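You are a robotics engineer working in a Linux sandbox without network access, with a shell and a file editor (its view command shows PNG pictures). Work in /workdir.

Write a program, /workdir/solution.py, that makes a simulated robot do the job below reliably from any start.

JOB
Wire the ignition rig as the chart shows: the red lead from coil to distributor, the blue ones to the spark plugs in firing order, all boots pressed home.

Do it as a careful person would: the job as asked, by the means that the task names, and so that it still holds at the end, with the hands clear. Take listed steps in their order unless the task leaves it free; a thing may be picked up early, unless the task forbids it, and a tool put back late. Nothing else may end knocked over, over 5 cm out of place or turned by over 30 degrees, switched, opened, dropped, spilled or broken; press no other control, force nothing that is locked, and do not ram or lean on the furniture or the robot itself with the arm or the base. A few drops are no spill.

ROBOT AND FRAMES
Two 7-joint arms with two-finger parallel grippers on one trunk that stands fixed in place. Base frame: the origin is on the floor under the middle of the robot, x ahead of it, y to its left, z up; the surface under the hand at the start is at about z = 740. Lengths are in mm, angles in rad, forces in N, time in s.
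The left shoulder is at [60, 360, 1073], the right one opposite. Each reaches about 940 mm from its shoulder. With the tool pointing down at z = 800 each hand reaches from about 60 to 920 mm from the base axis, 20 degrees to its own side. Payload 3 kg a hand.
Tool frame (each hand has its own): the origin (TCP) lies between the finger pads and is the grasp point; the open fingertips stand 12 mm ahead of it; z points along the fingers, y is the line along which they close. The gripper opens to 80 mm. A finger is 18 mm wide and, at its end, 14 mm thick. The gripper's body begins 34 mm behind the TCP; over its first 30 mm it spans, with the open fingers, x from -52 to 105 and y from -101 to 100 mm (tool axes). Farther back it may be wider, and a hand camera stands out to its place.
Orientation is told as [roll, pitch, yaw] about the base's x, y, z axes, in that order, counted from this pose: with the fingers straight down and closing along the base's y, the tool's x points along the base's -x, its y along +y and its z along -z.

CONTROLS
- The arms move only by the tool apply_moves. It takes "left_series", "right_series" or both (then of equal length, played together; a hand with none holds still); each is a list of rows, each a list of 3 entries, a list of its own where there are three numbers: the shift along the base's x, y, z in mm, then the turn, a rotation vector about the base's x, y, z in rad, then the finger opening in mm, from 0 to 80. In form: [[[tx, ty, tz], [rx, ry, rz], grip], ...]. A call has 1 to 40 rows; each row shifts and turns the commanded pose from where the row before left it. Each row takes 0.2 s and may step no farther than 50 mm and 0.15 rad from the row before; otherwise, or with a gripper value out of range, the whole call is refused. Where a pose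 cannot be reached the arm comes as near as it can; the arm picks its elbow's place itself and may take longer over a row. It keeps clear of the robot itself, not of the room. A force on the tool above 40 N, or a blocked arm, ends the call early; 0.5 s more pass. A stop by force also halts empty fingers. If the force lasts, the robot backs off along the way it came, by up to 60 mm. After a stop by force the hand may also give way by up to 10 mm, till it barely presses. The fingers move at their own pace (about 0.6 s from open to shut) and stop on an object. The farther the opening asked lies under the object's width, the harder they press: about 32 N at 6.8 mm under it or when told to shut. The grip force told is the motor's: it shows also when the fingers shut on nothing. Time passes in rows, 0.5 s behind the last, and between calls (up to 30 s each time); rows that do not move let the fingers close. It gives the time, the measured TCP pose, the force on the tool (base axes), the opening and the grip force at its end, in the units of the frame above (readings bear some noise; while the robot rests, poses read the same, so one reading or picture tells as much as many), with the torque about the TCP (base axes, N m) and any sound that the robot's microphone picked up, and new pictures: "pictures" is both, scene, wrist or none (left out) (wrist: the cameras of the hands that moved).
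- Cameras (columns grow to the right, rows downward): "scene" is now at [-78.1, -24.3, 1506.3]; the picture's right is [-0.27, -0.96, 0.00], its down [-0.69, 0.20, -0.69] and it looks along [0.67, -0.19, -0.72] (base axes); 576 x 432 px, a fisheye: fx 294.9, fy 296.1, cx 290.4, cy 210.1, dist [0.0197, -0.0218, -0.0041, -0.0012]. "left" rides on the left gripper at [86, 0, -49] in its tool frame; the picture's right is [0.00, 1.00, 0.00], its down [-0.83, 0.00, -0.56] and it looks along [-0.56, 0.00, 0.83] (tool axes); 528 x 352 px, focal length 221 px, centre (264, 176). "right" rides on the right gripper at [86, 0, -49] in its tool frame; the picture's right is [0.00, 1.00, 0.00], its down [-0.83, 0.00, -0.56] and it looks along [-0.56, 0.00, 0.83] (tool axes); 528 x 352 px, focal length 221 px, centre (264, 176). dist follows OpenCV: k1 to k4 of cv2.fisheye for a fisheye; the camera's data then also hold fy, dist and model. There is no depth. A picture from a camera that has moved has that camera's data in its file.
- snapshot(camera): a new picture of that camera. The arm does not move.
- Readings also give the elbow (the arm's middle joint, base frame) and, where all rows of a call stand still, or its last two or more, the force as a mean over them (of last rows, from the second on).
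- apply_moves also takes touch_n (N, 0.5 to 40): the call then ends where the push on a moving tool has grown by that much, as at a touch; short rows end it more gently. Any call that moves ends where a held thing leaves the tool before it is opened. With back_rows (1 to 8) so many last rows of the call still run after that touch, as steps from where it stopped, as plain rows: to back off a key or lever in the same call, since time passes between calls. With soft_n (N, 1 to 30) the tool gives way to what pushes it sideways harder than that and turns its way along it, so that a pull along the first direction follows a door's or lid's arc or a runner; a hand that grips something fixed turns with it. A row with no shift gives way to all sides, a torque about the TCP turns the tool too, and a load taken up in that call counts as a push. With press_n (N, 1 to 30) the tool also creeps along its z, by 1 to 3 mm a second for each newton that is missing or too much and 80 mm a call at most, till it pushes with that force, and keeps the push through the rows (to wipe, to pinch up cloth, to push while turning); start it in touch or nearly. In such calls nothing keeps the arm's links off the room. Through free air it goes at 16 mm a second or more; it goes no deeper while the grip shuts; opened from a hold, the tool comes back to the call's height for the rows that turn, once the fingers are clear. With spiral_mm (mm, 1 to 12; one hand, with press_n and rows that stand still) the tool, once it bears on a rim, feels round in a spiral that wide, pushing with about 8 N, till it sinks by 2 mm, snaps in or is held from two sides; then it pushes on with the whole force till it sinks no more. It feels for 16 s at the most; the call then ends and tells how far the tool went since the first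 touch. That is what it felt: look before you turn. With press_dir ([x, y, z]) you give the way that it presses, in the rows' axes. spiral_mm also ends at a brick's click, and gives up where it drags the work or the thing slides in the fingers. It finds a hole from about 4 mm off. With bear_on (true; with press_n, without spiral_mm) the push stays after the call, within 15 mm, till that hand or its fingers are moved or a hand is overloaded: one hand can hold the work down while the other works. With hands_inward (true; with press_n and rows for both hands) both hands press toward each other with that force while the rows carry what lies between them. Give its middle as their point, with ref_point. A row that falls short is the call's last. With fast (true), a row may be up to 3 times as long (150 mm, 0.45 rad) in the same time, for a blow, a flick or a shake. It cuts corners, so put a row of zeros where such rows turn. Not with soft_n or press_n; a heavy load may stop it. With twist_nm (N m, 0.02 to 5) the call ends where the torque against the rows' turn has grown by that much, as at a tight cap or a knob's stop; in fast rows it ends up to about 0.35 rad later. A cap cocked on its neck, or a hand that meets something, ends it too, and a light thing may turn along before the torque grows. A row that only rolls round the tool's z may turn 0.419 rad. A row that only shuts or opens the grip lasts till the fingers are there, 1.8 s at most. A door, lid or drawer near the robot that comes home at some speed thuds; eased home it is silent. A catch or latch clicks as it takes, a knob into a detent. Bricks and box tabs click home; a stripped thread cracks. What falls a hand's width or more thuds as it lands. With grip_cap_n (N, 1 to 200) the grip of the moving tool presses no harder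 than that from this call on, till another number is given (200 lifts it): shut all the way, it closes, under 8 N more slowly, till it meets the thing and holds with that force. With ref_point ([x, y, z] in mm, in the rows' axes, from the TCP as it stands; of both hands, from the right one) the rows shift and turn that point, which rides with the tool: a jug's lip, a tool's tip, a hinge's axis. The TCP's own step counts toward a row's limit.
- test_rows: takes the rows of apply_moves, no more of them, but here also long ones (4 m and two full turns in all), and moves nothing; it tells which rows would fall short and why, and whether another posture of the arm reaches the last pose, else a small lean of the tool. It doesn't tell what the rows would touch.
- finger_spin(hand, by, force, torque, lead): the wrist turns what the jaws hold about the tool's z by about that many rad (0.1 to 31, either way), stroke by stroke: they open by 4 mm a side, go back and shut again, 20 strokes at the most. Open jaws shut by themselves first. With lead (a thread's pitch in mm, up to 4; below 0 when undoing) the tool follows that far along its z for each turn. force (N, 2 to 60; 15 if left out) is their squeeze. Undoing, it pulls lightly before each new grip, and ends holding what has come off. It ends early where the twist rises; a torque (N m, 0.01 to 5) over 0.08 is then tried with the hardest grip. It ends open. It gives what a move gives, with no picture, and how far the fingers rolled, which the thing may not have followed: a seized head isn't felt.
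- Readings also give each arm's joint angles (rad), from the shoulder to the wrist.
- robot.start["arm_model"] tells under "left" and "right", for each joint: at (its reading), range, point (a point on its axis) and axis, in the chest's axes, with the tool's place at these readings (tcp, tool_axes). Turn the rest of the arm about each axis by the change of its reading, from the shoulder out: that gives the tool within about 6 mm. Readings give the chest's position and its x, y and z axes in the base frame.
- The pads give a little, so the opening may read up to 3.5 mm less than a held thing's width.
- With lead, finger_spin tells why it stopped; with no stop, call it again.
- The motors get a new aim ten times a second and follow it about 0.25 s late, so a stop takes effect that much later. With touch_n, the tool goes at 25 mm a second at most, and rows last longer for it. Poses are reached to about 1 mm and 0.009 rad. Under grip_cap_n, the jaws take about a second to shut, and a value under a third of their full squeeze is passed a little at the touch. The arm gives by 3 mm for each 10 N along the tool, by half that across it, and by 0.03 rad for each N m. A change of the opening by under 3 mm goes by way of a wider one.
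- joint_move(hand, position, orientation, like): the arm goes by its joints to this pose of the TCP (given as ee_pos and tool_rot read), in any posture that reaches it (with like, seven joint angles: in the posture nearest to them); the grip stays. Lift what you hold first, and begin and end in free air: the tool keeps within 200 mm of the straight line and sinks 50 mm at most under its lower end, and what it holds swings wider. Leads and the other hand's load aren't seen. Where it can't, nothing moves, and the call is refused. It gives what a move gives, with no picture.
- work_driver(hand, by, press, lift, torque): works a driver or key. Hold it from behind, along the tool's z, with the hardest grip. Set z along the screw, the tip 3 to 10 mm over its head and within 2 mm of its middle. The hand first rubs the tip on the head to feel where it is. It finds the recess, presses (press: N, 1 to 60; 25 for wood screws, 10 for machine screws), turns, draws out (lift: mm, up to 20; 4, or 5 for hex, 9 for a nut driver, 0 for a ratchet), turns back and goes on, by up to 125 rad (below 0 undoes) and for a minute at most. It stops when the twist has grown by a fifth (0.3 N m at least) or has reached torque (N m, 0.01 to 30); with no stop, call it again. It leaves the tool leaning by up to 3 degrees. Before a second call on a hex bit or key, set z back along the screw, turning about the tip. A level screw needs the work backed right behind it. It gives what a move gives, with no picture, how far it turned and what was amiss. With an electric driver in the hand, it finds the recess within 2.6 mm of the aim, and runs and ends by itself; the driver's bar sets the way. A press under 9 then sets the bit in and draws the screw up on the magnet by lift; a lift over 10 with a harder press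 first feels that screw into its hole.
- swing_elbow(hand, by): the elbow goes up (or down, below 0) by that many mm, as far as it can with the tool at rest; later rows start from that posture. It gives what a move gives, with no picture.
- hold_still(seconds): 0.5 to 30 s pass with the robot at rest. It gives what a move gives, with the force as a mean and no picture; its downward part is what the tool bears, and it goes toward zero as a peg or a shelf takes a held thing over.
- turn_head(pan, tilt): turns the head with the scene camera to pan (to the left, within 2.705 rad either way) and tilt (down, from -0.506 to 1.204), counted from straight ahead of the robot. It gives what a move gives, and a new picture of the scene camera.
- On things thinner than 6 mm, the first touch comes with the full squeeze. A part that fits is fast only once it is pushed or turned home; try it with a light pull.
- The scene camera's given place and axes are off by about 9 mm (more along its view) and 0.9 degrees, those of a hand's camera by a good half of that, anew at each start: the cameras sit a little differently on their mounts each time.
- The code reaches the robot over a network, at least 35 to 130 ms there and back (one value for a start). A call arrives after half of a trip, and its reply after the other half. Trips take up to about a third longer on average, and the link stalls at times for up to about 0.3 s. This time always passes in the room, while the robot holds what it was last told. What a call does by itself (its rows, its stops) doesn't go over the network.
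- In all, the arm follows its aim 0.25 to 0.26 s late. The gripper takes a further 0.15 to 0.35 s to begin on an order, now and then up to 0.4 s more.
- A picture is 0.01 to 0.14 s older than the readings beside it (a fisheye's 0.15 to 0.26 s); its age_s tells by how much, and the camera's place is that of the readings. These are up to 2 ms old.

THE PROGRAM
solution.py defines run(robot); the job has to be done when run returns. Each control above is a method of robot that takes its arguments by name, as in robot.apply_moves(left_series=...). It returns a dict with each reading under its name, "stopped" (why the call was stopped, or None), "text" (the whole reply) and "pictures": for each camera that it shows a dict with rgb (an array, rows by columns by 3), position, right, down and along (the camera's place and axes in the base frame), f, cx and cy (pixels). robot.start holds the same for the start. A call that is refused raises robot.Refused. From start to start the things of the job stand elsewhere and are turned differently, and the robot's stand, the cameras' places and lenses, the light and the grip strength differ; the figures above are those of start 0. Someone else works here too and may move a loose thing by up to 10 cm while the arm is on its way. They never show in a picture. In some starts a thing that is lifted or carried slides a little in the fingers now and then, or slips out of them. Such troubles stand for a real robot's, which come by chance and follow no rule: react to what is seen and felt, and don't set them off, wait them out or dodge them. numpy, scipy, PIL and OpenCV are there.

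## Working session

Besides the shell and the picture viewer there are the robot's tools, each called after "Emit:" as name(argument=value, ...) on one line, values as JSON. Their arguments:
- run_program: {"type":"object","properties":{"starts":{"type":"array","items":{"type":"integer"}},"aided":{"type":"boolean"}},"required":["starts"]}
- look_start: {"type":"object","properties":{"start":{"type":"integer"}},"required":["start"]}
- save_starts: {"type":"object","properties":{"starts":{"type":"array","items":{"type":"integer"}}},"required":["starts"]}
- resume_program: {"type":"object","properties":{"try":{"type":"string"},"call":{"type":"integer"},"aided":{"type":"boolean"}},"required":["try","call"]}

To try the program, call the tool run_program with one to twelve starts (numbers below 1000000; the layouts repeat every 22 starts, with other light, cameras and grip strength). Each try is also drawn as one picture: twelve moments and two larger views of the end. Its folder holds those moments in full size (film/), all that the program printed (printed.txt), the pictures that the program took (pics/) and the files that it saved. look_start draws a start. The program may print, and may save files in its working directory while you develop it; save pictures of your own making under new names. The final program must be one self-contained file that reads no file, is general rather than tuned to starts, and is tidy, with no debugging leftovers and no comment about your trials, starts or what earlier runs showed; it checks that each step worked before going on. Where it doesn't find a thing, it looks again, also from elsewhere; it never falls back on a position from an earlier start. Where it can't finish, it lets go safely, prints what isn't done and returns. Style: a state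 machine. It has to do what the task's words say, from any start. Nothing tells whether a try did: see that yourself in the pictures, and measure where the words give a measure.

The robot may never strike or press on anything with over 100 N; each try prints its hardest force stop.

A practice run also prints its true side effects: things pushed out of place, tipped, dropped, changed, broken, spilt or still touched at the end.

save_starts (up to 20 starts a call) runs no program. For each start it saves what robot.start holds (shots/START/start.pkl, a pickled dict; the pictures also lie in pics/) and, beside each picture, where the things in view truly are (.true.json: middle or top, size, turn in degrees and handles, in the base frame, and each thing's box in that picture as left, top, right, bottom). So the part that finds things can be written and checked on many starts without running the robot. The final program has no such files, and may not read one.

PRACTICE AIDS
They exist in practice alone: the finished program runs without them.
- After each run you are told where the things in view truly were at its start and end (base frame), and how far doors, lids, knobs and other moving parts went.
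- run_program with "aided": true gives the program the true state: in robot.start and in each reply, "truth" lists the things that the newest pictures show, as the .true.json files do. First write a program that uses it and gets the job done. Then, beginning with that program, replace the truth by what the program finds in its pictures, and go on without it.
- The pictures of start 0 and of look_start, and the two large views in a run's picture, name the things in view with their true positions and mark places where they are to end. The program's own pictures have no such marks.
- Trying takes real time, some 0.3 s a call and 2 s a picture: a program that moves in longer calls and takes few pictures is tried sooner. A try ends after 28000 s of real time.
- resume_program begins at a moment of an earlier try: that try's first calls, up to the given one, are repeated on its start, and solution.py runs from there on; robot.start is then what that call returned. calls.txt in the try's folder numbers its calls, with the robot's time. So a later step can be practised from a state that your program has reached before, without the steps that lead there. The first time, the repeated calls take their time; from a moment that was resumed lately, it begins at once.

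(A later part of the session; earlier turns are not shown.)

```bash
cd /workdir && cat src/50_arm.py src/60_errands.py
```

```text
# ---------------------------------------------------------------- the arms

class Link:
    """The robot and its newest readings."""

    def __init__(self, robot):
        self.robot, self.readings = robot, robot.start

    def call(self, control, **arguments):
        try:
            reply = getattr(self.robot, control)(**arguments)
        except self.robot.Refused as refusal:
            raise Setback("%s was refused: %s" % (control, refusal))
        if control != "snapshot":
            self.readings = reply
        return reply


class Arm:
    """Plans and makes the moves of one arm."""

    FLIP = np.diag([-1.0, 1.0, -1.0])
    MARKS = np.array([[0, 0, 0], [0, 100, -40], [0, -100, -40], [90, 0, -50]])
    REST = np.array([-0.1, -1.1, 0.0, 2.85, 0.0, 1.2, -1.6])

    def __init__(self, link, name):
        self.link, self.name, self.side = link, name, SIDE[name]
        start = link.robot.start
        chest = Pose(np.array(start["chest position"]), np.array(start["chest axes"]).T)
        self.joints = Kinematics(start["arm_model"][name], chest)
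        self.camera = Camera(start["pictures"][name], self.pose)
        self.opening, self.rest = 80.0, self.REST.copy()

    def reading(self, what):
        return np.array(self.link.readings["%s_%s" % (self.name, what)], float)

    @property
    def pose(self):
        return Pose(self.reading("ee_pos"), Rotation.from_euler("xyz", self.reading("tool_rot")).as_matrix() @ self.FLIP)

    @property
    def q(self):
        return self.reading("joint angles")

    @property
    def width(self):
        return float(self.reading("width"))

    def balls(self):
        """This arm as an obstacle to the other one."""
        links = self.joints.forward(self.q[None])[2]
        return np.vstack([balls(links, LINK_RADIUS + 20), balls(self.pose.world(HAND_BALLS[:, :3]), HAND_BALLS[:, 3] + 20)])

    def picture(self):
        rgb = self.link.call("snapshot", camera=self.name)["pictures"][self.name]["rgb"]
        return View(self.camera, self.pose, self.width, rgb)

    # -- planning

    def choices(self, pose, width, obstacles):
        """The postures that reach a pose within its slack without touching anything, and what each costs."""
        found, costs = [np.zeros((0, 7))], [np.zeros(0)]
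        steps = int(pose.slack / 0.22)
        for pitch in 0.22 * np.arange(-steps, steps + 1):
            pitched = Pose(pose.p, pose.R @ turn([0, pitch, 0]))
            gap = obstacles.hand_gap(pitched, width)
            q = self.joints.postures(pitched) if gap > 0 else []
            if len(q):
                room = obstacles.gap(self.joints.forward(q)[2]).min(1) - LINK_RADIUS
                cost = self.joints.strain(q) + 3 * pitch ** 2 + 0.05 * (max(25 - gap, 0) + np.maximum(60 - room, 0))
                if obstacles.soft and steps:
                    cost += 0.1 * max(15 - obstacles.soft.hand_gap(pitched, width), 0)
                found.append(q[room > 12])
                costs.append(cost[room > 12])
        return np.vstack(found), np.concatenate(costs)

    def plan(self, legs, width, obstacles, from_here=True):
        """The easiest postures along legs (lists of poses), one array a leg, or None where there are none."""
        last = self.pose if from_here else legs[0][0]
        dense = []
        for leg in legs:
            dense.append(subdivide([last] + leg))
            last = leg[-1]
        layers, links, cost = [self.q[None]] if from_here else [], [], np.zeros(1)
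        for pose in itertools.chain(*dense):
            q, own = self.choices(pose, width, obstacles)
            if len(q) and layers:
                step = cdist(q, layers[-1])
                total = cost + np.where(step < 0.9, 6 * step ** 2, np.inf)
                keep = np.isfinite(total.min(1))
                q, own = q[keep], own[keep] + total.min(1)[keep]
                links.append(total.argmin(1)[keep])
            if not len(q):
                return None
            layers.append(q)
            cost = own
        picks = [cost.argmin()]
        for link in reversed(links):
            picks.insert(0, link[picks[0]])
        route = np.array([layer[i] for layer, i in zip(layers, picks)])[int(from_here):]
        return np.split(route, np.cumsum([len(leg) for leg in dense])[:-1])

    def marks(self, q):
        p, R, _ = self.joints.forward(q)
        return p[:, None] + self.MARKS @ R.transpose(0, 2, 1)

    # -- moving

    def place(self, pose, like=None):
        """Goes by the joints to a pose."""
        before = norm(self.reading("force"))
        reply = self.link.call("joint_move", hand=self.name, position=pose.p.tolist(),
                               orientation=Rotation.from_matrix(pose.R @ self.FLIP).as_euler("xyz").tolist(),
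                               like=(self.q if like is None else like).tolist())
        if reply["stopped"]:
            raise Setback(reply["stopped"])
        if self.opening == 0 and norm(self.reading("force")) > max(before + 1, 8):
            raise Setback("the lead is caught on something")

    def follow(self, route, obstacles):
        """Goes through planned postures, leaving out those that an even joint move passes closely enough."""
        route = np.vstack([self.q, route])
        allowed = np.clip([obstacles.hand_gap(self.joints.pose(q), self.width) / 2 for q in route], 4, 25)
        i = 0
        while i < len(route) - 1:
            j = i + 1
            while j < len(route) - 1 and self.passes(route[i:j + 2], allowed[i:j + 2]):
                j += 1
            self.place(self.joints.pose(route[j]), route[j])
            i = j

    def passes(self, route, allowed):
        even = self.marks(np.linspace(route[0], route[-1], 12 * len(route)))
        return (norm(even[:, None] - self.marks(route)).max(2).min(0) < allowed).all()

    def travel(self, legs, obstacles):
        """Goes along the first leg, in postures from which the later legs can follow."""
        routes = self.plan(legs, self.width, obstacles) or self.plan(legs[:1], self.width, obstacles)
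        if routes is None:
            raise Setback("the %s arm finds no way to %s" % (self.name, legs[0][-1].p.round()))
        self.follow(routes[0], obstacles)

    def swing_to(self, goal, obstacles):
        """Changes posture high over the table, along the shortest of many bowed joint paths that is free."""
        start = self.q
        if np.abs(goal - start).max() < 0.06:
            return
        stops = int(np.abs(goal - start).max() / 1.2) + 1
        share = np.linspace(0, 1, 8 * stops + 1)[:, None]
        for count in (1, 600):
            bows = np.random.default_rng(0).normal(size=(count, 1, 7)) * np.linspace(0, 0.8, count)[:, None, None]
            paths = start + share * (goal - start) + 4 * share * (1 - share) * bows
            p, R, links = self.joints.forward(paths.reshape(-1, 7))
            points = np.concatenate([links, p[:, None] + HAND_BALLS[:, :3] @ R.transpose(0, 2, 1)], 1)
            radii = np.r_[[LINK_RADIUS] * links.shape[1], HAND_BALLS[:, 3]]
            room = (np.minimum(obstacles.gap(points), points[..., 2] - CLEAR + 100) - radii).min(1).reshape(count, -1)
            free = (room.min(1) > min(room[0, 0], room[0, -1], 35) - 10) & (self.joints.leeway(paths).min((1, 2)) > 0)
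            if free.any():
                length = norm(np.diff(p.reshape(count, -1, 3), axis=1)).sum(1) + 200 * norm(bows[:, 0])
                stride = 8 if count == 1 else 4
                for q in paths[np.where(free, length, np.inf).argmin(), stride::stride]:
                    self.place(self.joints.pose(q), q)
                return
        raise Setback("the %s arm finds no free way to change its posture" % self.name)

    def look(self, eye, target, obstacles, roll=0.0):
        """Takes a picture of the target from a place high over the table."""
        best = (np.inf, None)
        for swivel in (0, 0.5, -0.5, 1.0, -1.0, 1.5, -1.5):
            pose = self.camera.aimed(eye, target, level(swivel - self.side * (np.pi / 2 + roll)))
            q, cost = self.choices(pose, self.width, obstacles)
            if len(q):
                cost = cost + swivel ** 2 + 0.1 * ((q - self.q) ** 2).sum(1)
                best = min(best, (cost.min(), q[cost.argmin()]), key=lambda option: option[0])
        if best[1] is None:
            raise Setback("the %s camera cannot get to %s" % (self.name, np.round(eye)))
        self.swing_to(best[1], obstacles)
        return self.picture()

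    def withdraw(self, obstacles):
        """Rises clear of the table and goes to rest."""
        pose = self.pose
        if pose.p[2] < CLEAR - 60:
            route = self.plan([[pose.shifted(UP * 60, 0.25), pose.at_height(CLEAR + 20, 0.7)]], self.width, obstacles)
            if route:
                self.follow(route[0], obstacles)
            else:
                self.shift(UP * (CLEAR - pose.p[2]), 20)
        self.swing_to(self.rest, obstacles)

    def shift(self, by, rows=1, **options):
        series = [[(np.asarray(by, float) / rows).tolist(), [0, 0, 0], self.opening]] * rows
        return self.link.call("apply_moves", **{self.name + "_series": series}, **options)

    def grip(self, opening):
        self.opening = float(opening)
        return self.shift([0, 0, 0])


# ---------------------------------------------------------------- ways to move a lead

UPRIGHT, LEANING = 0.35, 0.72  # the hand's lean from the boot; towers take the larger one
HANGING = 415  # a lead held this high hangs free of the table


@dataclass
class Hold:
    """A way to grip a lead: by its boot, or by the cable some way `back` from where the boot would be held."""
    lead: Lead
    lean: float
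    back: float
    pose: Pose
    opening: float

    @classmethod
    def on_boot(cls, lead, lean):
        boot = lead.boot
        pose = Pose(boot.behind_mouth(boot.mould.hold) + UP * 7.5, grip_axes(boot.axis, UP, lean))
        return cls(lead, lean, 0.0, pose.at_height(max(pose.p[2], TABLE + 16)), 2 * boot.mould.radius + 8)

    @classmethod
    def on_cable(cls, lead, index, lean):
        ahead = unit(across(lead.path[index - 2] - lead.path[index + 2], UP))
        pose = Pose(lead.path[index], grip_axes(ahead, UP, lean))
        height = max(pose.p[2] + 6, TABLE + 0.6 + 12 * np.cos(lean) + 9 * abs(np.sin(lean)))
        mould = lead.boot.mould
        return cls(lead, lean, mould.length - mould.hold + index * Scene.STEP, pose.at_height(height), 19.0)

    def approach(self):
        aslant = self.pose.shifted(-100 * across(self.pose.R[:, 2], UP))
        return [aslant.at_height(CLEAR + 20, 0.7), aslant.shifted(UP * 150, 0.45),
                self.pose.shifted(UP * 45), self.pose.shifted(UP * 8)]

    def hoist(self):
        above = self.approach()[1]
        return [self.pose.shifted(UP * 45), above, above.at_height(TABLE + HANGING, 0.7)]


@dataclass
class Errand:
    """One pick and place: the hand goes along `legs`, then seats the boot on the post or else lays it down."""
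    kind: str
    cost: float
    hand: str
    hold: Hold
    legs: list
    post: Post = None


class Errands:
    """Thinks up errands for the leads as they lie now."""

    # Where a lead's free end is set down on the way to a post: out of the way of the leads that arch up later.
    PARKING = {"coil": (-150, -310), "plug 1": (-220, 55), "plug 2": (-290, -10),
               "plug 3": (-310, -55), "plug 4": (-230, -95)}
    # From which sides a hand can come to a tower, in degrees.
    SIDES = {"centre": (-90, -105), "near left": (90, 105), "far left": (100, 110, 120),
             "far right": (-95, -110), "near right": (-90, -105)}
    LOOP = np.array([[x, y, 5] for x in range(-235, 26, 10) for y in (0, -30, -60, -90)], float)

    def __init__(self, rig, leads, hard, misses):
        self.rig, self.leads, self.hard, self.misses = rig, leads, hard, misses

    def others(self, lead):
        return [other.balls() for other in self.leads if lead.boot not in (other.boot, other.far_boot)]

    def crowding(self, hold, own=True):
        """How far the hand would push into leads on its way to a hold; endless where it would touch the rig."""
        poses = [hold.pose] + subdivide([hold.pose] + hold.approach()[2:0:-1], 20)
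        if min(self.hard.hand_gap(pose, hold.opening) for pose in poses) < 1.5:
            return np.inf
        mine = hold.lead.balls()
        held = norm(mine[:, :3] - hold.pose.p).argmin()
        mine = mine[own & (np.abs(np.arange(len(mine)) - held) > 7)]
        leads = Obstacles(self.others(hold.lead) + [mine], self.hard.wall)
        return max(2 - min(leads.hand_gap(pose, hold.opening) for pose in poses), 0)

    def holds(self, lead, leans, reach=0):
        """The best holds on a lead's boot and on its cable up to `reach` behind it, each with its cost."""
        options = [(0.5 * rank, Hold.on_boot(lead, lean)) for rank, lean in enumerate(leans)]
        options += [(2 + index / 10, Hold.on_cable(lead, index, lean))
                    for index in range(3, int(reach / Scene.STEP), 2) for lean in (0.05, UPRIGHT)]
        options = [(cost + self.crowding(hold) + sum(3 for miss in self.misses if norm(miss - hold.pose.p) < 10), hold)
                   for cost, hold in options]
        return sorted((option for option in options if np.isfinite(option[0])), key=lambda option: option[0])[:5]

    def to_post(self, lead, name):
        """Errands that seat the lead's near boot."""
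        post = self.rig.posts[name]
        tower = name in self.SIDES
        for cost, hold in self.holds(lead, (LEANING,) if tower else (UPRIGHT, 0.55, LEANING)):
            mouth = hold.pose.local(lead.boot.mouth)
            if tower:
                for rank, degrees in enumerate(self.SIDES[name]):
                    side = self.rig.heading(degrees)
                    R = grip_axes(post.axis, side, hold.lean)
                    legs = self.way_to_tower(hold, Pose(post.tip - R @ mouth, R), side)
                    yield Errand("seat", cost + 0.3 * rank, "left" if degrees > 0 else "right", hold, legs, post)
            else:
                R = grip_axes(post.axis, UP, hold.lean)
                for short in (0, 25, 50, 100):
                    legs = self.way_to_plug(hold, Pose(post.tip - R @ mouth, R), np.add(self.PARKING[name], (0, short)))
                    yield Errand("seat", cost + short / 35, "right" if name == "coil" else "left", hold, legs, post)

    def way_to_plug(self, hold, goal, parking):
        """Lifts the lead off the table, sets its free end down where it is to wait, and goes on to the post."""
        rig, lean = self.rig, hold.lean
        x, y = parking + (79, -27)
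        row = rig.frame.local(goal.p)[1]
        return [hold.hoist() + [rig.hand((x, y, HANGING), -30, lean, 0.25)],
                [rig.hand((x, y, 340), -30, lean, 0.25), rig.hand((x, y + 70, 260), -30, lean, 0.25),
                 rig.hand((-130, row, 160), -15, lean), goal.shifted(40 * (UP - rig.ahead)), goal.shifted(-15 * rig.ahead)]]

    def way_to_tower(self, hold, goal, side):
        """Comes to the tower from the side, so that leads over it are nudged away and not trapped under the boot."""
        halfway = hold.pose.toward(goal, 0.5).R
        if hold.lead.colour == "red":
            way = [hold.pose.shifted(UP * 45), Pose(self.rig.frame.world([-150, -170, 150]), halfway, 0.7),
                   goal.shifted(70 * (side + UP - self.rig.ahead), 0.45)]
        elif side[1] > 0:
            way = hold.hoist()[:2] + [Pose(self.rig.frame.world([-140, 100, 250]), halfway, 0.7),
                                      goal.shifted(60 * side + 100 * UP, 0.25)]
        else:
            way = hold.hoist()[:2] + [Pose(self.rig.frame.world([-190, -40, 260]), halfway, 0.7),
                                      goal.shifted(35 * side + 90 * UP - 50 * self.rig.ahead, 0.45)]
        return [way + [goal.shifted(35 * side + 20 * UP), goal.shifted(10 * UP)]]

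    def to_side(self, lead):
        """Errands that lay a loose lead beside the rig: a blue one on the left, the red one on the right."""
        rig, blue = self.rig, lead.colour == "blue"
        taken = cKDTree(np.vstack(self.others(lead) + [rig.balls])[:, :2])
        places = np.vstack([grid((-20, -60, -100), range(420, 631, 15), (25, 40)), grid([-130], range(230, 400, 20), [5])])
        slots = []
        for x, y, degrees in places if blue else grid((-60, -100, -140), range(-340, -219, 20), (-15, -30)):
            slot = Pose(rig.frame.world([x, y, 0]), rig.frame.R @ turn(UP * np.radians(degrees)))
            gaps = taken.query(slot.world(self.LOOP)[:, :2])[0]
            crowded = np.maximum(np.where(self.LOOP[:, 0] > -30, 40, 12) - gaps, 0).max()
            slots.append((abs(y - (630 if blue else -260)) / 150 + abs(degrees) / 100 + 0.15 * crowded, slot))
        slots.sort(key=lambda option: option[0])
        for end in (lead, lead.reversed()):
            for cost, hold in self.holds(end, (UPRIGHT, LEANING, 0.05), 150):
                for extra, slot in slots:
                    for hand in SIDE:
                        awkward = 1.5 * (end is not lead) + 3 * (blue != (hand == "left"))
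                        yield Errand("aside by cable" if hold.back else "aside", cost + extra - slots[0][0] + awkward,
                                     hand, hold, self.way_to_slot(hold, slot))

    @staticmethod
    def way_to_slot(hold, slot):
        curl = hold.lead.curl
        R = grip_axes(slot.R[:, 0], UP, hold.lean)
        down = Pose(slot.world([-hold.back, -70 * (curl > 0), 18]), R)
        beyond = down.shifted(slot.R @ [52, 35 * curl, 0])
        return [hold.hoist() + [beyond.at_height(TABLE + HANGING, 0.45)],
                [beyond.at_height(TABLE + 340 - hold.back, 0.25), down.shifted(UP * (190 - hold.back / 2), 0.25),
                 down.shifted(UP * 42), down]]

    def to_free_spot(self, lead):
        """Errands that draw the free end of a half-wired lead to where a leaning hand can take its boot."""
        rig, spots = self.rig, []
        anchor = rig.frame.local(rig.posts[lead.far_boot.post].tip)
        for x, y in grid(range(-235, -59, 25), range(-240, -139, 25)):
            axis = rig.heading(0.3 * x - 20)
            boot = Boot(BLACK, rig.frame.world([anchor[0] + x, anchor[1] + y, BLACK.radius]) + BLACK.hold * axis, axis)
            there = Hold.on_boot(Lead(lead.colour, boot, lead.far_boot, lead.path), LEANING)
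            there.lead, there.opening = lead, there.opening + 20
            spots.append((0.3 * self.crowding(there, own=False) + np.hypot(x, y) / 400, boot))
        spots = sorted(spots, key=lambda option: option[0])[:4]
        for cost, hold in self.holds(lead, (0.05, UPRIGHT), 230):
            for extra, boot in spots:
                down = Pose(boot.behind_mouth(BLACK.hold + hold.back) + UP * 14, grip_axes(boot.axis, UP, hold.lean))
                lift = UP * (45 + hold.back / 3)
                for hand in SIDE:
                    yield Errand("draw by cable" if hold.back else "draw", 4 + 0.6 * cost + extra - spots[0][0], hand,
                                 hold, [[hold.pose.shifted(lift), down.shifted(lift), down]])
```

```bash
cd /workdir && cat src/70_job.py dev_hook.py
```

```text
# ---------------------------------------------------------------- the state machine

class State(Enum):
    FIND_RIG = auto()
    READ_CHART = auto()
    SURVEY = auto()
    CHOOSE = auto()
    GRASP = auto()
    CARRY = auto()
    SEAT = auto()
    RELEASE = auto()
    RECOVER = auto()
    DONE = auto()


class Job:
    """Looks at the whole table, does the next errand, and so on until the rig is wired."""

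    MOST_SETBACKS, MOST_ERRANDS = 25, 45
    # Places over the table, in the rig's frame, from which it is surveyed: the usual ones, then two more sets.
    OUTLOOKS = [{"left": [(-30, 70), (-290, 190), (-40, 330), (-290, 450), (-10, 560), (-200, 670)],
                 "right": [(-250, 30), (-30, -70), (-260, -250)]},
                {"left": [(-170, 20), (-20, 200), (-220, 350), (-130, 520)], "right": [(-150, -130), (-40, -340)]},
                {"left": [(-300, 80), (-150, 230), (-20, 450)], "right": [(-90, 60), (-300, -110), (-170, -380)]}]

    def __init__(self, robot):
        self.link = Link(robot)
        self.arms = {name: Arm(self.link, name) for name in SIDE}
        self.head = balls(robot.start["pictures"]["scene"]["position"] + 110 * unit(grid(*[(-1, -0.3, 0.3, 1)] * 3)), 0)
        self.rig = self.scene = self.errand = self.route = self.held = None
        self.wiring = {"coil": "centre"}  # the tower for each other post, in the order of the work
        self.seated, self.leads, self.last_seen = set(), [], {}
        self.tried, self.misses, self.setbacks, self.errands = Counter(), [], 0, 0

    def run(self):
        state = State.FIND_RIG
        while state is not State.DONE and self.setbacks < self.MOST_SETBACKS + 3:
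            try:
                state = getattr(self, state.name.lower())()
            except Setback as setback:
                print("%s: %s" % (state.name.lower(), setback))
                self.setbacks += 1
                state = State.RECOVER
        undone = ["%s to the %s tower" % pair for pair in self.wiring.items() if not self.seated.issuperset(pair)]
        if len(self.wiring) == 1:
            undone.append("the blue leads")
        print("Not done: " + "; ".join(undone) if undone else "All five leads are wired and pressed home.")

    # -- helpers

    def obstacles(self, arm, carried=None):
        parts = [self.head] + [other.balls() for other in self.arms.values() if arm and other is not arm]
        if self.rig is None:
            return Obstacles(parts, Rig.WALL)
        soft = [lead.balls() for lead in self.leads if carried not in (lead.boot, lead.far_boot)]
        return Obstacles(parts + [self.rig.balls], self.rig.frame.p[1] + Rig.WALL, soft)

    def tour(self, hand, sights):
        """One hand's views for those of the sights (eye, target, roll) that it can get to."""
        arm, views = self.arms[hand], []
        obstacles = self.obstacles(arm)
        if arm.opening < 80:
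            arm.grip(80)
        for eye, target, roll in sights:
            try:
                views.append(arm.look(np.array(eye, float), np.array(target, float), obstacles, roll))
            except Setback as setback:
                print("view left out: %s" % setback)
        arm.swing_to(arm.rest, obstacles)
        return views

    def doubt(self, boot, far_boot):
        """How badly it fits with what has been done and seen so far that two boots belong to one lead."""
        if far_boot.post:
            return -100 if self.wiring.get(boot.post) == far_boot.post else 100
        if boot.post in self.last_seen:
            return min(norm(far_boot.middle - self.last_seen[boot.post]) / 5, 8)
        return 100 if boot is far_boot else 0

    def make_out_leads(self, guess):
        """The leads in the newest survey; with `guess`, also those whose far boot is hidden."""
        scene, rig, leads = self.scene, self.rig, []
        seated = [rig.posts[name].seated() for name in self.seated]
        found = scene.loose_boots(rig, seated)
        for colour, count in (("red", 1), ("blue", 4)):
            boots = [boot for boot, cable in found if cable == colour]
            mine = [boot for boot in seated if (boot.post in ("coil", "centre")) == (colour == "red")]
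            boots += [boot for boot in mine if len(boots) + len(mine) <= 2 * count or scene.cable_at(boot)[1] > 0.25]
            near = [boot for boot in boots if (boot.mould is ORANGE if colour == "blue" else boot.post != "centre")]
            far = [boot for boot in boots if boot.mould is BLACK and boot.post != "coil"]
            pairs = sorted(scene.pair_up(colour, near, far, rig.floor, self.doubt), key=lambda pair: pair[1])
            sure = [lead for lead, cost in pairs[:count] if cost < (45 if guess else 22)]
            if guess:
                lone = sorted(set(near) - {lead.boot for lead in sure}, key=lambda boot: boot.post is None)
                sure += [scene.follow(colour, boot, rig.floor) for boot in lone[:count - len(sure)]]
            leads += sure
        return leads

    def options(self):
        """The errands that would get on with the job, in groups, each group with a cost of its own."""
        errands = Errands(self.rig, self.leads, self.obstacles(None), self.misses)
        name = next(name for name in ("coil", "centre", "plug 2", "plug 4", "plug 3", "plug 1", *self.wiring.values())
                    if name not in self.seated)
        if name in Rig.TOWERS:
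            lead = next(lead for lead in self.leads if self.wiring.get(lead.boot.post) == name).reversed()
            return [(0, errands.to_post(lead, name)), (4, errands.to_free_spot(lead))]
        loose = [lead.reversed() if lead.colour == "red" and lead.curl > 0 else lead
                 for lead in self.leads if not lead.posts]
        ends = {lead: self.rig.frame.local([lead.boot.middle, lead.far_boot.middle]) for lead in loose}
        leftness = {lead: np.min(ends[lead][:, 1] + 0.3 * np.minimum(ends[lead][:, 0] + 100, 0)) for lead in loose}
        blue = sorted((lead for lead in loose if lead.colour == "blue"), key=leftness.get)
        in_the_way = [lead for rank, lead in enumerate(blue) if leftness[lead] < (300 if rank else 40)]
        clearing = name == "coil" and in_the_way and self.errands < 8
        wanted = in_the_way if clearing else blue if name != "coil" else [lead for lead in loose if lead not in blue]
        above = [other for other in loose if other not in wanted and any(lead.burden(other) > 0.4 for lead in wanted)]
        groups = []
        for rank, lead in enumerate(wanted + above):
            cost = 0.5 * rank + 3 * (leftness[lead] > 300)
            cost += 7 * max((lead.burden(other) for other in loose if other is not lead), default=0)
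            if lead in wanted and not clearing:
                groups.append((cost, errands.to_post(lead, name)))
                cost += 4
            groups.append((cost, errands.to_side(lead)))
        return groups

    def ranked_options(self):
        """The errands from the cheapest on; a group is only worked out when its turn comes."""
        count = itertools.count()
        queue = sorted((cost, next(count), group) for cost, group in self.options())
        while queue:
            cost, _, entry = heapq.heappop(queue)
            if isinstance(entry, Errand):
                yield entry
            else:
                for errand in entry:
                    heapq.heappush(queue, (cost + errand.cost + 1.5 * self.tried[errand.kind], next(count), errand))

    def check_grip(self, arm):
        hold = self.errand.hold
        size = 2 * (CABLE_RADIUS if hold.back else hold.lead.boot.mould.radius)
        if not size - 2.5 < arm.width < size + 2.5:
            raise Setback("the fingers stand %.1f mm apart, not %.0f" % (arm.width, size))

    # -- states

    def find_rig(self):
        self.rig = None
        for arm in sorted(self.arms.values(), key=lambda arm: -arm.side * arm.pose.p[1]):
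            arm.swing_to(arm.rest, self.obstacles(arm))
        y = (-110, 60, -280)[self.setbacks % 3]
        views = [view for hand, side in SIDE.items() for view in self.tour(
            hand, [((560, y + side * aside, TABLE + 430), (660, y, TABLE + 50), 0) for aside in (170, 30)])]
        place, clear = Scene(views).distributor()
        if clear < 0.4:
            raise Setback("the distributor is not in sight")
        self.rig = Rig(Pose(place, np.eye(3)))
        self.arms["right"].rest[0] = Arm.REST[0] - 0.55 * ramp(-place[1], 40, 210)  # room for the left arm
        sights = [((-10, 10, 290), (0, 0), 1.6), ((-70, 30, 290), (-60, 40), 1.2), ((0, 80, 290), (0, 0), 0.6),
                  ((-20, 20, 290), (-70, 10), 0), ((-50, 40, 300), (0, 0), -0.9), ((-90, 40, 470), (0, -30), 0),
                  ((-40, 130, 450), (-80, -20), 0.9)]
        for hand, side in SIDE.items():
            views += self.tour(hand, [(place + np.multiply(eye, (1, side, 1)), place + (x, side * y, Rig.TOWER_HEIGHT), roll)
                                      for eye, (x, y), roll in sights])
        for arm in self.arms.values():
            arm.camera.balance(views, place + grid(range(-330, -60, 10), range(-400, 500, 10), [0]))
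        corners = place + grid((-40, 40), (-40, 40), [Rig.TOWER_HEIGHT])
        frame, misfit = calibrate([view for view in views if sample(view.unhidden, view.pixels(corners)).all()],
                                  self.rig.frame)
        if misfit > 0.8:
            raise Setback("the towers do not show clearly")
        self.rig = Rig(frame)
        return State.READ_CHART

    def read_chart(self):
        self.wiring.update({"plug 1": "near left", "plug 3": "far left", "plug 4": "far right", "plug 2": "near right"})
        return State.SURVEY

    def survey(self):
        views, world = [], self.rig.frame.world
        for outlooks in self.OUTLOOKS:
            for hand, places in outlooks.items():
                near_only = not views and self.seated.issuperset(Rig.PLUGS)
                views += self.tour(hand, [(world([x, y, 420]), world([0.3 * x - 105, y - 90 * SIDE[hand], 0]), 0)
                                          for x, y in places if y < 400 or not near_only])
            self.scene = Scene(views)
            leads = self.make_out_leads(guess=outlooks is not self.OUTLOOKS[0])
            if len(leads) == 5:
                self.leads = leads
                self.seated = set().union(*(lead.posts for lead in leads))
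                self.last_seen = {lead.boot.post: lead.far_boot.middle for lead in leads if lead.boot.post}
                return State.DONE if len(self.seated) == len(self.rig.posts) else State.CHOOSE
        raise Setback("only %d leads are in sight" % len(leads))

    def choose(self):
        if self.errands >= self.MOST_ERRANDS:
            return State.DONE
        obstacles = {hand: self.obstacles(arm) for hand, arm in self.arms.items()}
        failures = Counter()
        for errand in self.ranked_options():
            arm, hold, key = self.arms[errand.hand], errand.hold, (errand.hand, id(errand.hold))
            if failures[key] >= 4:
                continue
            ends = [hold.pose] + [leg[-1] for leg in errand.legs]
            if all(len(arm.choices(pose, hold.opening, obstacles[arm.name])[0]) for pose in ends):
                routes = arm.plan([hold.approach()[:3]] + errand.legs, hold.opening, obstacles[arm.name], from_here=False)
                if routes:
                    self.errand, self.route = errand, routes[0]
                    self.tried[errand.kind] += 1
                    self.errands += 1
                    return State.GRASP
                failures[key] += 1
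        raise Setback("no hand can take the next lead")

    def grasp(self):
        arm, hold = self.arms[self.errand.hand], self.errand.hold
        lead = hold.lead
        obstacles = self.obstacles(arm, lead.boot)
        arm.grip(hold.opening)
        arm.swing_to(self.route[0], obstacles)
        views = []
        for part in (self.route[:-3], self.route[-3:]):
            arm.follow(part, obstacles)
            views.append(arm.picture())
        pose, self.held = hold.pose, None
        if hold.back:
            near = lead.path[norm(lead.path - pose.p) < 30]
            if Scene(views[1:]).support(lead.colour, near).mean() < 0.5:
                raise Setback("the cable is no longer where it was")
        else:
            boot, _ = Scene(self.scene.views + views * 2).fit(lead.boot, 2.0)
            if Scene(views[1:]).contrast(boot.mould, boot.mouth[None], boot.axis[None])[0] < 0.25:
                raise Setback("the boot is no longer where it was")
            pose = Hold.on_boot(replace(lead, boot=boot), hold.lean).pose
        arm.place(pose.shifted(UP * 20))
        self.misses.append(pose.p)
        arm.place(pose)
        if norm(arm.reading("force")) > 14:
            raise Setback("a finger has come down on something")
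        arm.grip(0)
        self.check_grip(arm)
        self.misses.pop()
        if not hold.back:
            pose = arm.pose
            self.held = Boot(boot.mould, pose.local(boot.mouth) * [1, 0, 1], unit(boot.axis @ pose.R * [1, 0, 1]))
        return State.CARRY

    def carry(self):
        arm, legs = self.arms[self.errand.hand], self.errand.legs
        for done in range(len(legs)):
            if done:
                self.link.call("hold_still", seconds=2.0)  # the hanging lead stops swinging
            arm.travel(legs[done:], self.obstacles(arm, self.errand.hold.lead.boot))
            self.check_grip(arm)
        return State.SEAT if self.errand.post else State.RELEASE

    def seat(self):
        arm, post = self.arms[self.errand.hand], self.errand.post
        R = self.errand.legs[-1][-1].R
        goal = Pose(post.tip - R @ self.held.mouth, R)
        arm.place(goal.shifted(-3 * post.axis))
        reply = arm.shift([0, 0, 0], 5, press_n=20, press_dir=post.axis.tolist(), spiral_mm=5)
        depth = (arm.pose.p - goal.p) @ post.axis
        if "snap" not in str(reply.get("heard")):
            arm.shift(-(depth + 20) * post.axis, 5)
            raise Setback("the boot does not go home on the %s" % post.name)
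        self.seated.add(post.name)
        self.tried.clear()
        return State.RELEASE

    def release(self):
        arm = self.arms[self.errand.hand]
        arm.grip(self.errand.hold.opening - 2)
        arm.shift(-25 * arm.pose.R[:, 2], 3)
        arm.withdraw(self.obstacles(arm, self.errand.hold.lead.boot))
        if self.errand.kind.startswith("aside"):
            self.tried.clear()
        self.errand = None
        return State.SURVEY

    def recover(self):
        """Lays down what a hand still holds and takes the hands away."""
        errand, self.errand = self.errand, None
        if errand:
            arm, hold = self.arms[errand.hand], errand.hold
            obstacles = self.obstacles(arm, hold.lead.boot)
            if arm.opening == 0 and arm.width > 3 and norm(arm.pose.p - hold.pose.p) > 15:
                way = [hold.pose.shifted(UP * 4)] + list(itertools.chain(*errand.legs))
                nearest = int(np.argmin([norm(pose.p - arm.pose.p) for pose in way]))
                route = arm.plan([way[nearest::-1]], arm.width, obstacles)
                if route:
                    arm.follow(route[0], obstacles)
        for arm in self.arms.values():
            if arm.opening == 0:
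                arm.grip(max(arm.width + 8, 22))
            arm.withdraw(self.obstacles(arm))
        if self.setbacks >= self.MOST_SETBACKS:
            return State.DONE
        return State.SURVEY if len(self.wiring) > 1 else State.FIND_RIG


def run(robot):
    Job(robot).run()


# ---- practice instrumentation
import pickle,time
np.set_printoptions(precision=1,suppress=True,linewidth=200)
def run(robot):
    global print
    lines=[];say=print;print=lambda *a:lines.append(' '.join(map(str,a)))
    Job.MOST_SETBACKS,Job.MOST_ERRANDS=LIMITS
    J=Job(robot);out=[];ev=[];tag=['find_rig'];T=[None];n=[0];t0=time.time()
    rel=lambda p:(np.array(p)-J.rig.frame.p).round().astype(int).tolist()
    def true_near(p,col):
        c=[t for t in T[0] or [] if col in t['name'] and 'boot' in t['name']]
        return min(c,key=lambda t:norm(np.array(t['centre'])-p)) if c else None
    call=Link.call
    def call2(self,control,**k):
        if control=='hold_still' and T[0] and HANG:
            P=J.arms[J.errand.hand].pose;H=[]
            for i in range(5):
                H+=[((np.array(t['centre'])-P.p)@grip_axes(unit(across(P.R[:,0],UP)),UP,0)*[1,-1,-1]).round().astype(int).tolist() for t in robot.snapshot(camera='scene')['truth'] if 'boot' in t['name'] and 2<t['tilt']<75 and 150<norm(np.array(t['centre'])-P.p)<450];n[0]+=1
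                if i==2: robot.hold_still(seconds=1.5);n[0]+=1
            print('    hang',H);k['seconds']=.5
        r=call(self,control,**k);n[0]+=1
        if control=='snapshot': T[0]=r.get('truth')
        if r.get('heard') or r.get('stopped') and 'press_n' not in k: print('     #%d %s heard=%s stopped=%s'%(n[0],control,r.get('heard'),str(r.get('stopped'))[:70] if 'press_n' not in k else ''))
        for h in SIDE:
            if control!='snapshot' and norm(np.array(r[h+'_force']))>5: print('     #%d force'%n[0],h,r[h+'_force'],rel(r[h+'_ee_pos']) if J.rig else '')
        return r
    Link.call=call2
    pic=Arm.picture
    def pic2(self):
        v=pic(self);out.append((tag[0],self.name,v.tool.p,v.tool.R,v.width,cv2.imencode('.png',v.rgb)[1],T[0]));return v
    Arm.picture=pic2
    def inhand(label):
        e=J.errand;a=J.arms[e.hand];tag[0]='%s%d'%(label,J.errands);a.picture()
        if J.held:
            ev.append((label,len(out)-1,J.held.mould.colour,J.held.mouth,J.held.axis))
            t=true_near(a.pose.p,J.held.mould.colour)
            if t: print('    %s w %.1f true-held %s tilt %d vs %.0f'%(label,a.width,a.pose.local(t['centre'])-J.held.middle,t['tilt'],np.degrees(np.arccos(abs(a.pose.R@J.held.axis)[2]))))
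    def wrap(name):
        f=getattr(Job,name)
        def g(self):
            tag[0]='%s%d'%(name,self.errands);c=time.process_time();k=len(out)
            if name=='survey': ev.append(('state',n[0],set(self.seated),dict(self.last_seen),self.errands))
            at=n[0];r=f(self);c=time.process_time()-c
            if name=='find_rig': print('rig',self.rig.frame.p,np.degrees(rotvec(self.rig.frame.R)[2]).round(2))
            if name=='survey':
                print('  S%d #%d t%.0f views %d cpu %.0f'%(self.errands,at,self.link.readings['time_s'],len(out)-k,c),' | '.join(l.colour[0]+' '+'-'.join(b.post or '%d,%d,%d@%.0f'%(*rel(b.middle),np.degrees(np.arctan2(b.axis[1],b.axis[0]))) for b in (l.boot,l.far_boot))+('' if l.posts else 'RL'[int(l.curl>0)]) for l in self.leads if len(l.posts)<2))
                ev.append(('leads',self.errands,[(l.colour,l.path,[(b.mould.colour,b.mouth,b.axis,b.post) for b in(l.boot,l.far_boot)]) for l in self.leads]))
                if STOP(self): return State.DONE
            if name=='choose' and r is State.GRASP:
                e=self.errand;print('E%d %s %s %s lean %.2f back %d cost %.1f from %s to %s cpu %.0f'%(self.errands,e.kind,e.post.name if e.post else '',e.hand,e.hold.lean,e.hold.back,e.cost,rel(e.hold.pose.p),rel(e.legs[-1][-1].p),c))
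            if name=='grasp' and T[0]: inhand('gripped')
            if name=='carry' and T[0]: inhand('carried')
            return r
        setattr(Job,name,g)
    for s in State:
        if s is not State.DONE: wrap(s.name.lower())
    try:
        if RESUME:
            R=pickle.loads(RESUME);J.rig=Rig(Pose(*R['frame']));J.wiring=R['wiring'];_,n[0],J.seated,J.last_seen,J.errands=R['state']
            for h,a in J.arms.items(): a.camera.mount=Pose(*R['cams'][h][:2]);a.camera.white=R['cams'][h][2];a.opening=50.
            Job.find_rig=lambda self:State.SURVEY
        if HANG: robot.turn_head(pan=0.2,tilt=0.85);n[0]+=1
        J.run()
    finally:
        print('sim %.0f real %.0f cpu %.0f setbacks %d errands %d'%(J.link.readings['time_s'],time.time()-t0,time.process_time(),J.setbacks,J.errands))
        open('log.txt','w').write('\n'.join(lines)+'\n');say('\n'.join(l[:100] for l in lines[-2:]))
        if J.rig: pickle.dump(dict(views=out,ev=ev,frame=(J.rig.frame.p,J.rig.frame.R),wiring=J.wiring,start=dict(robot.start),cams={h:(a.camera.mount.p,a.camera.mount.R,a.camera.white) for h,a in J.arms.items()}),open('log.pkl','wb'))
RESUME=None
HANG=False
LIMITS=5,19
STOP=lambda J:False
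```

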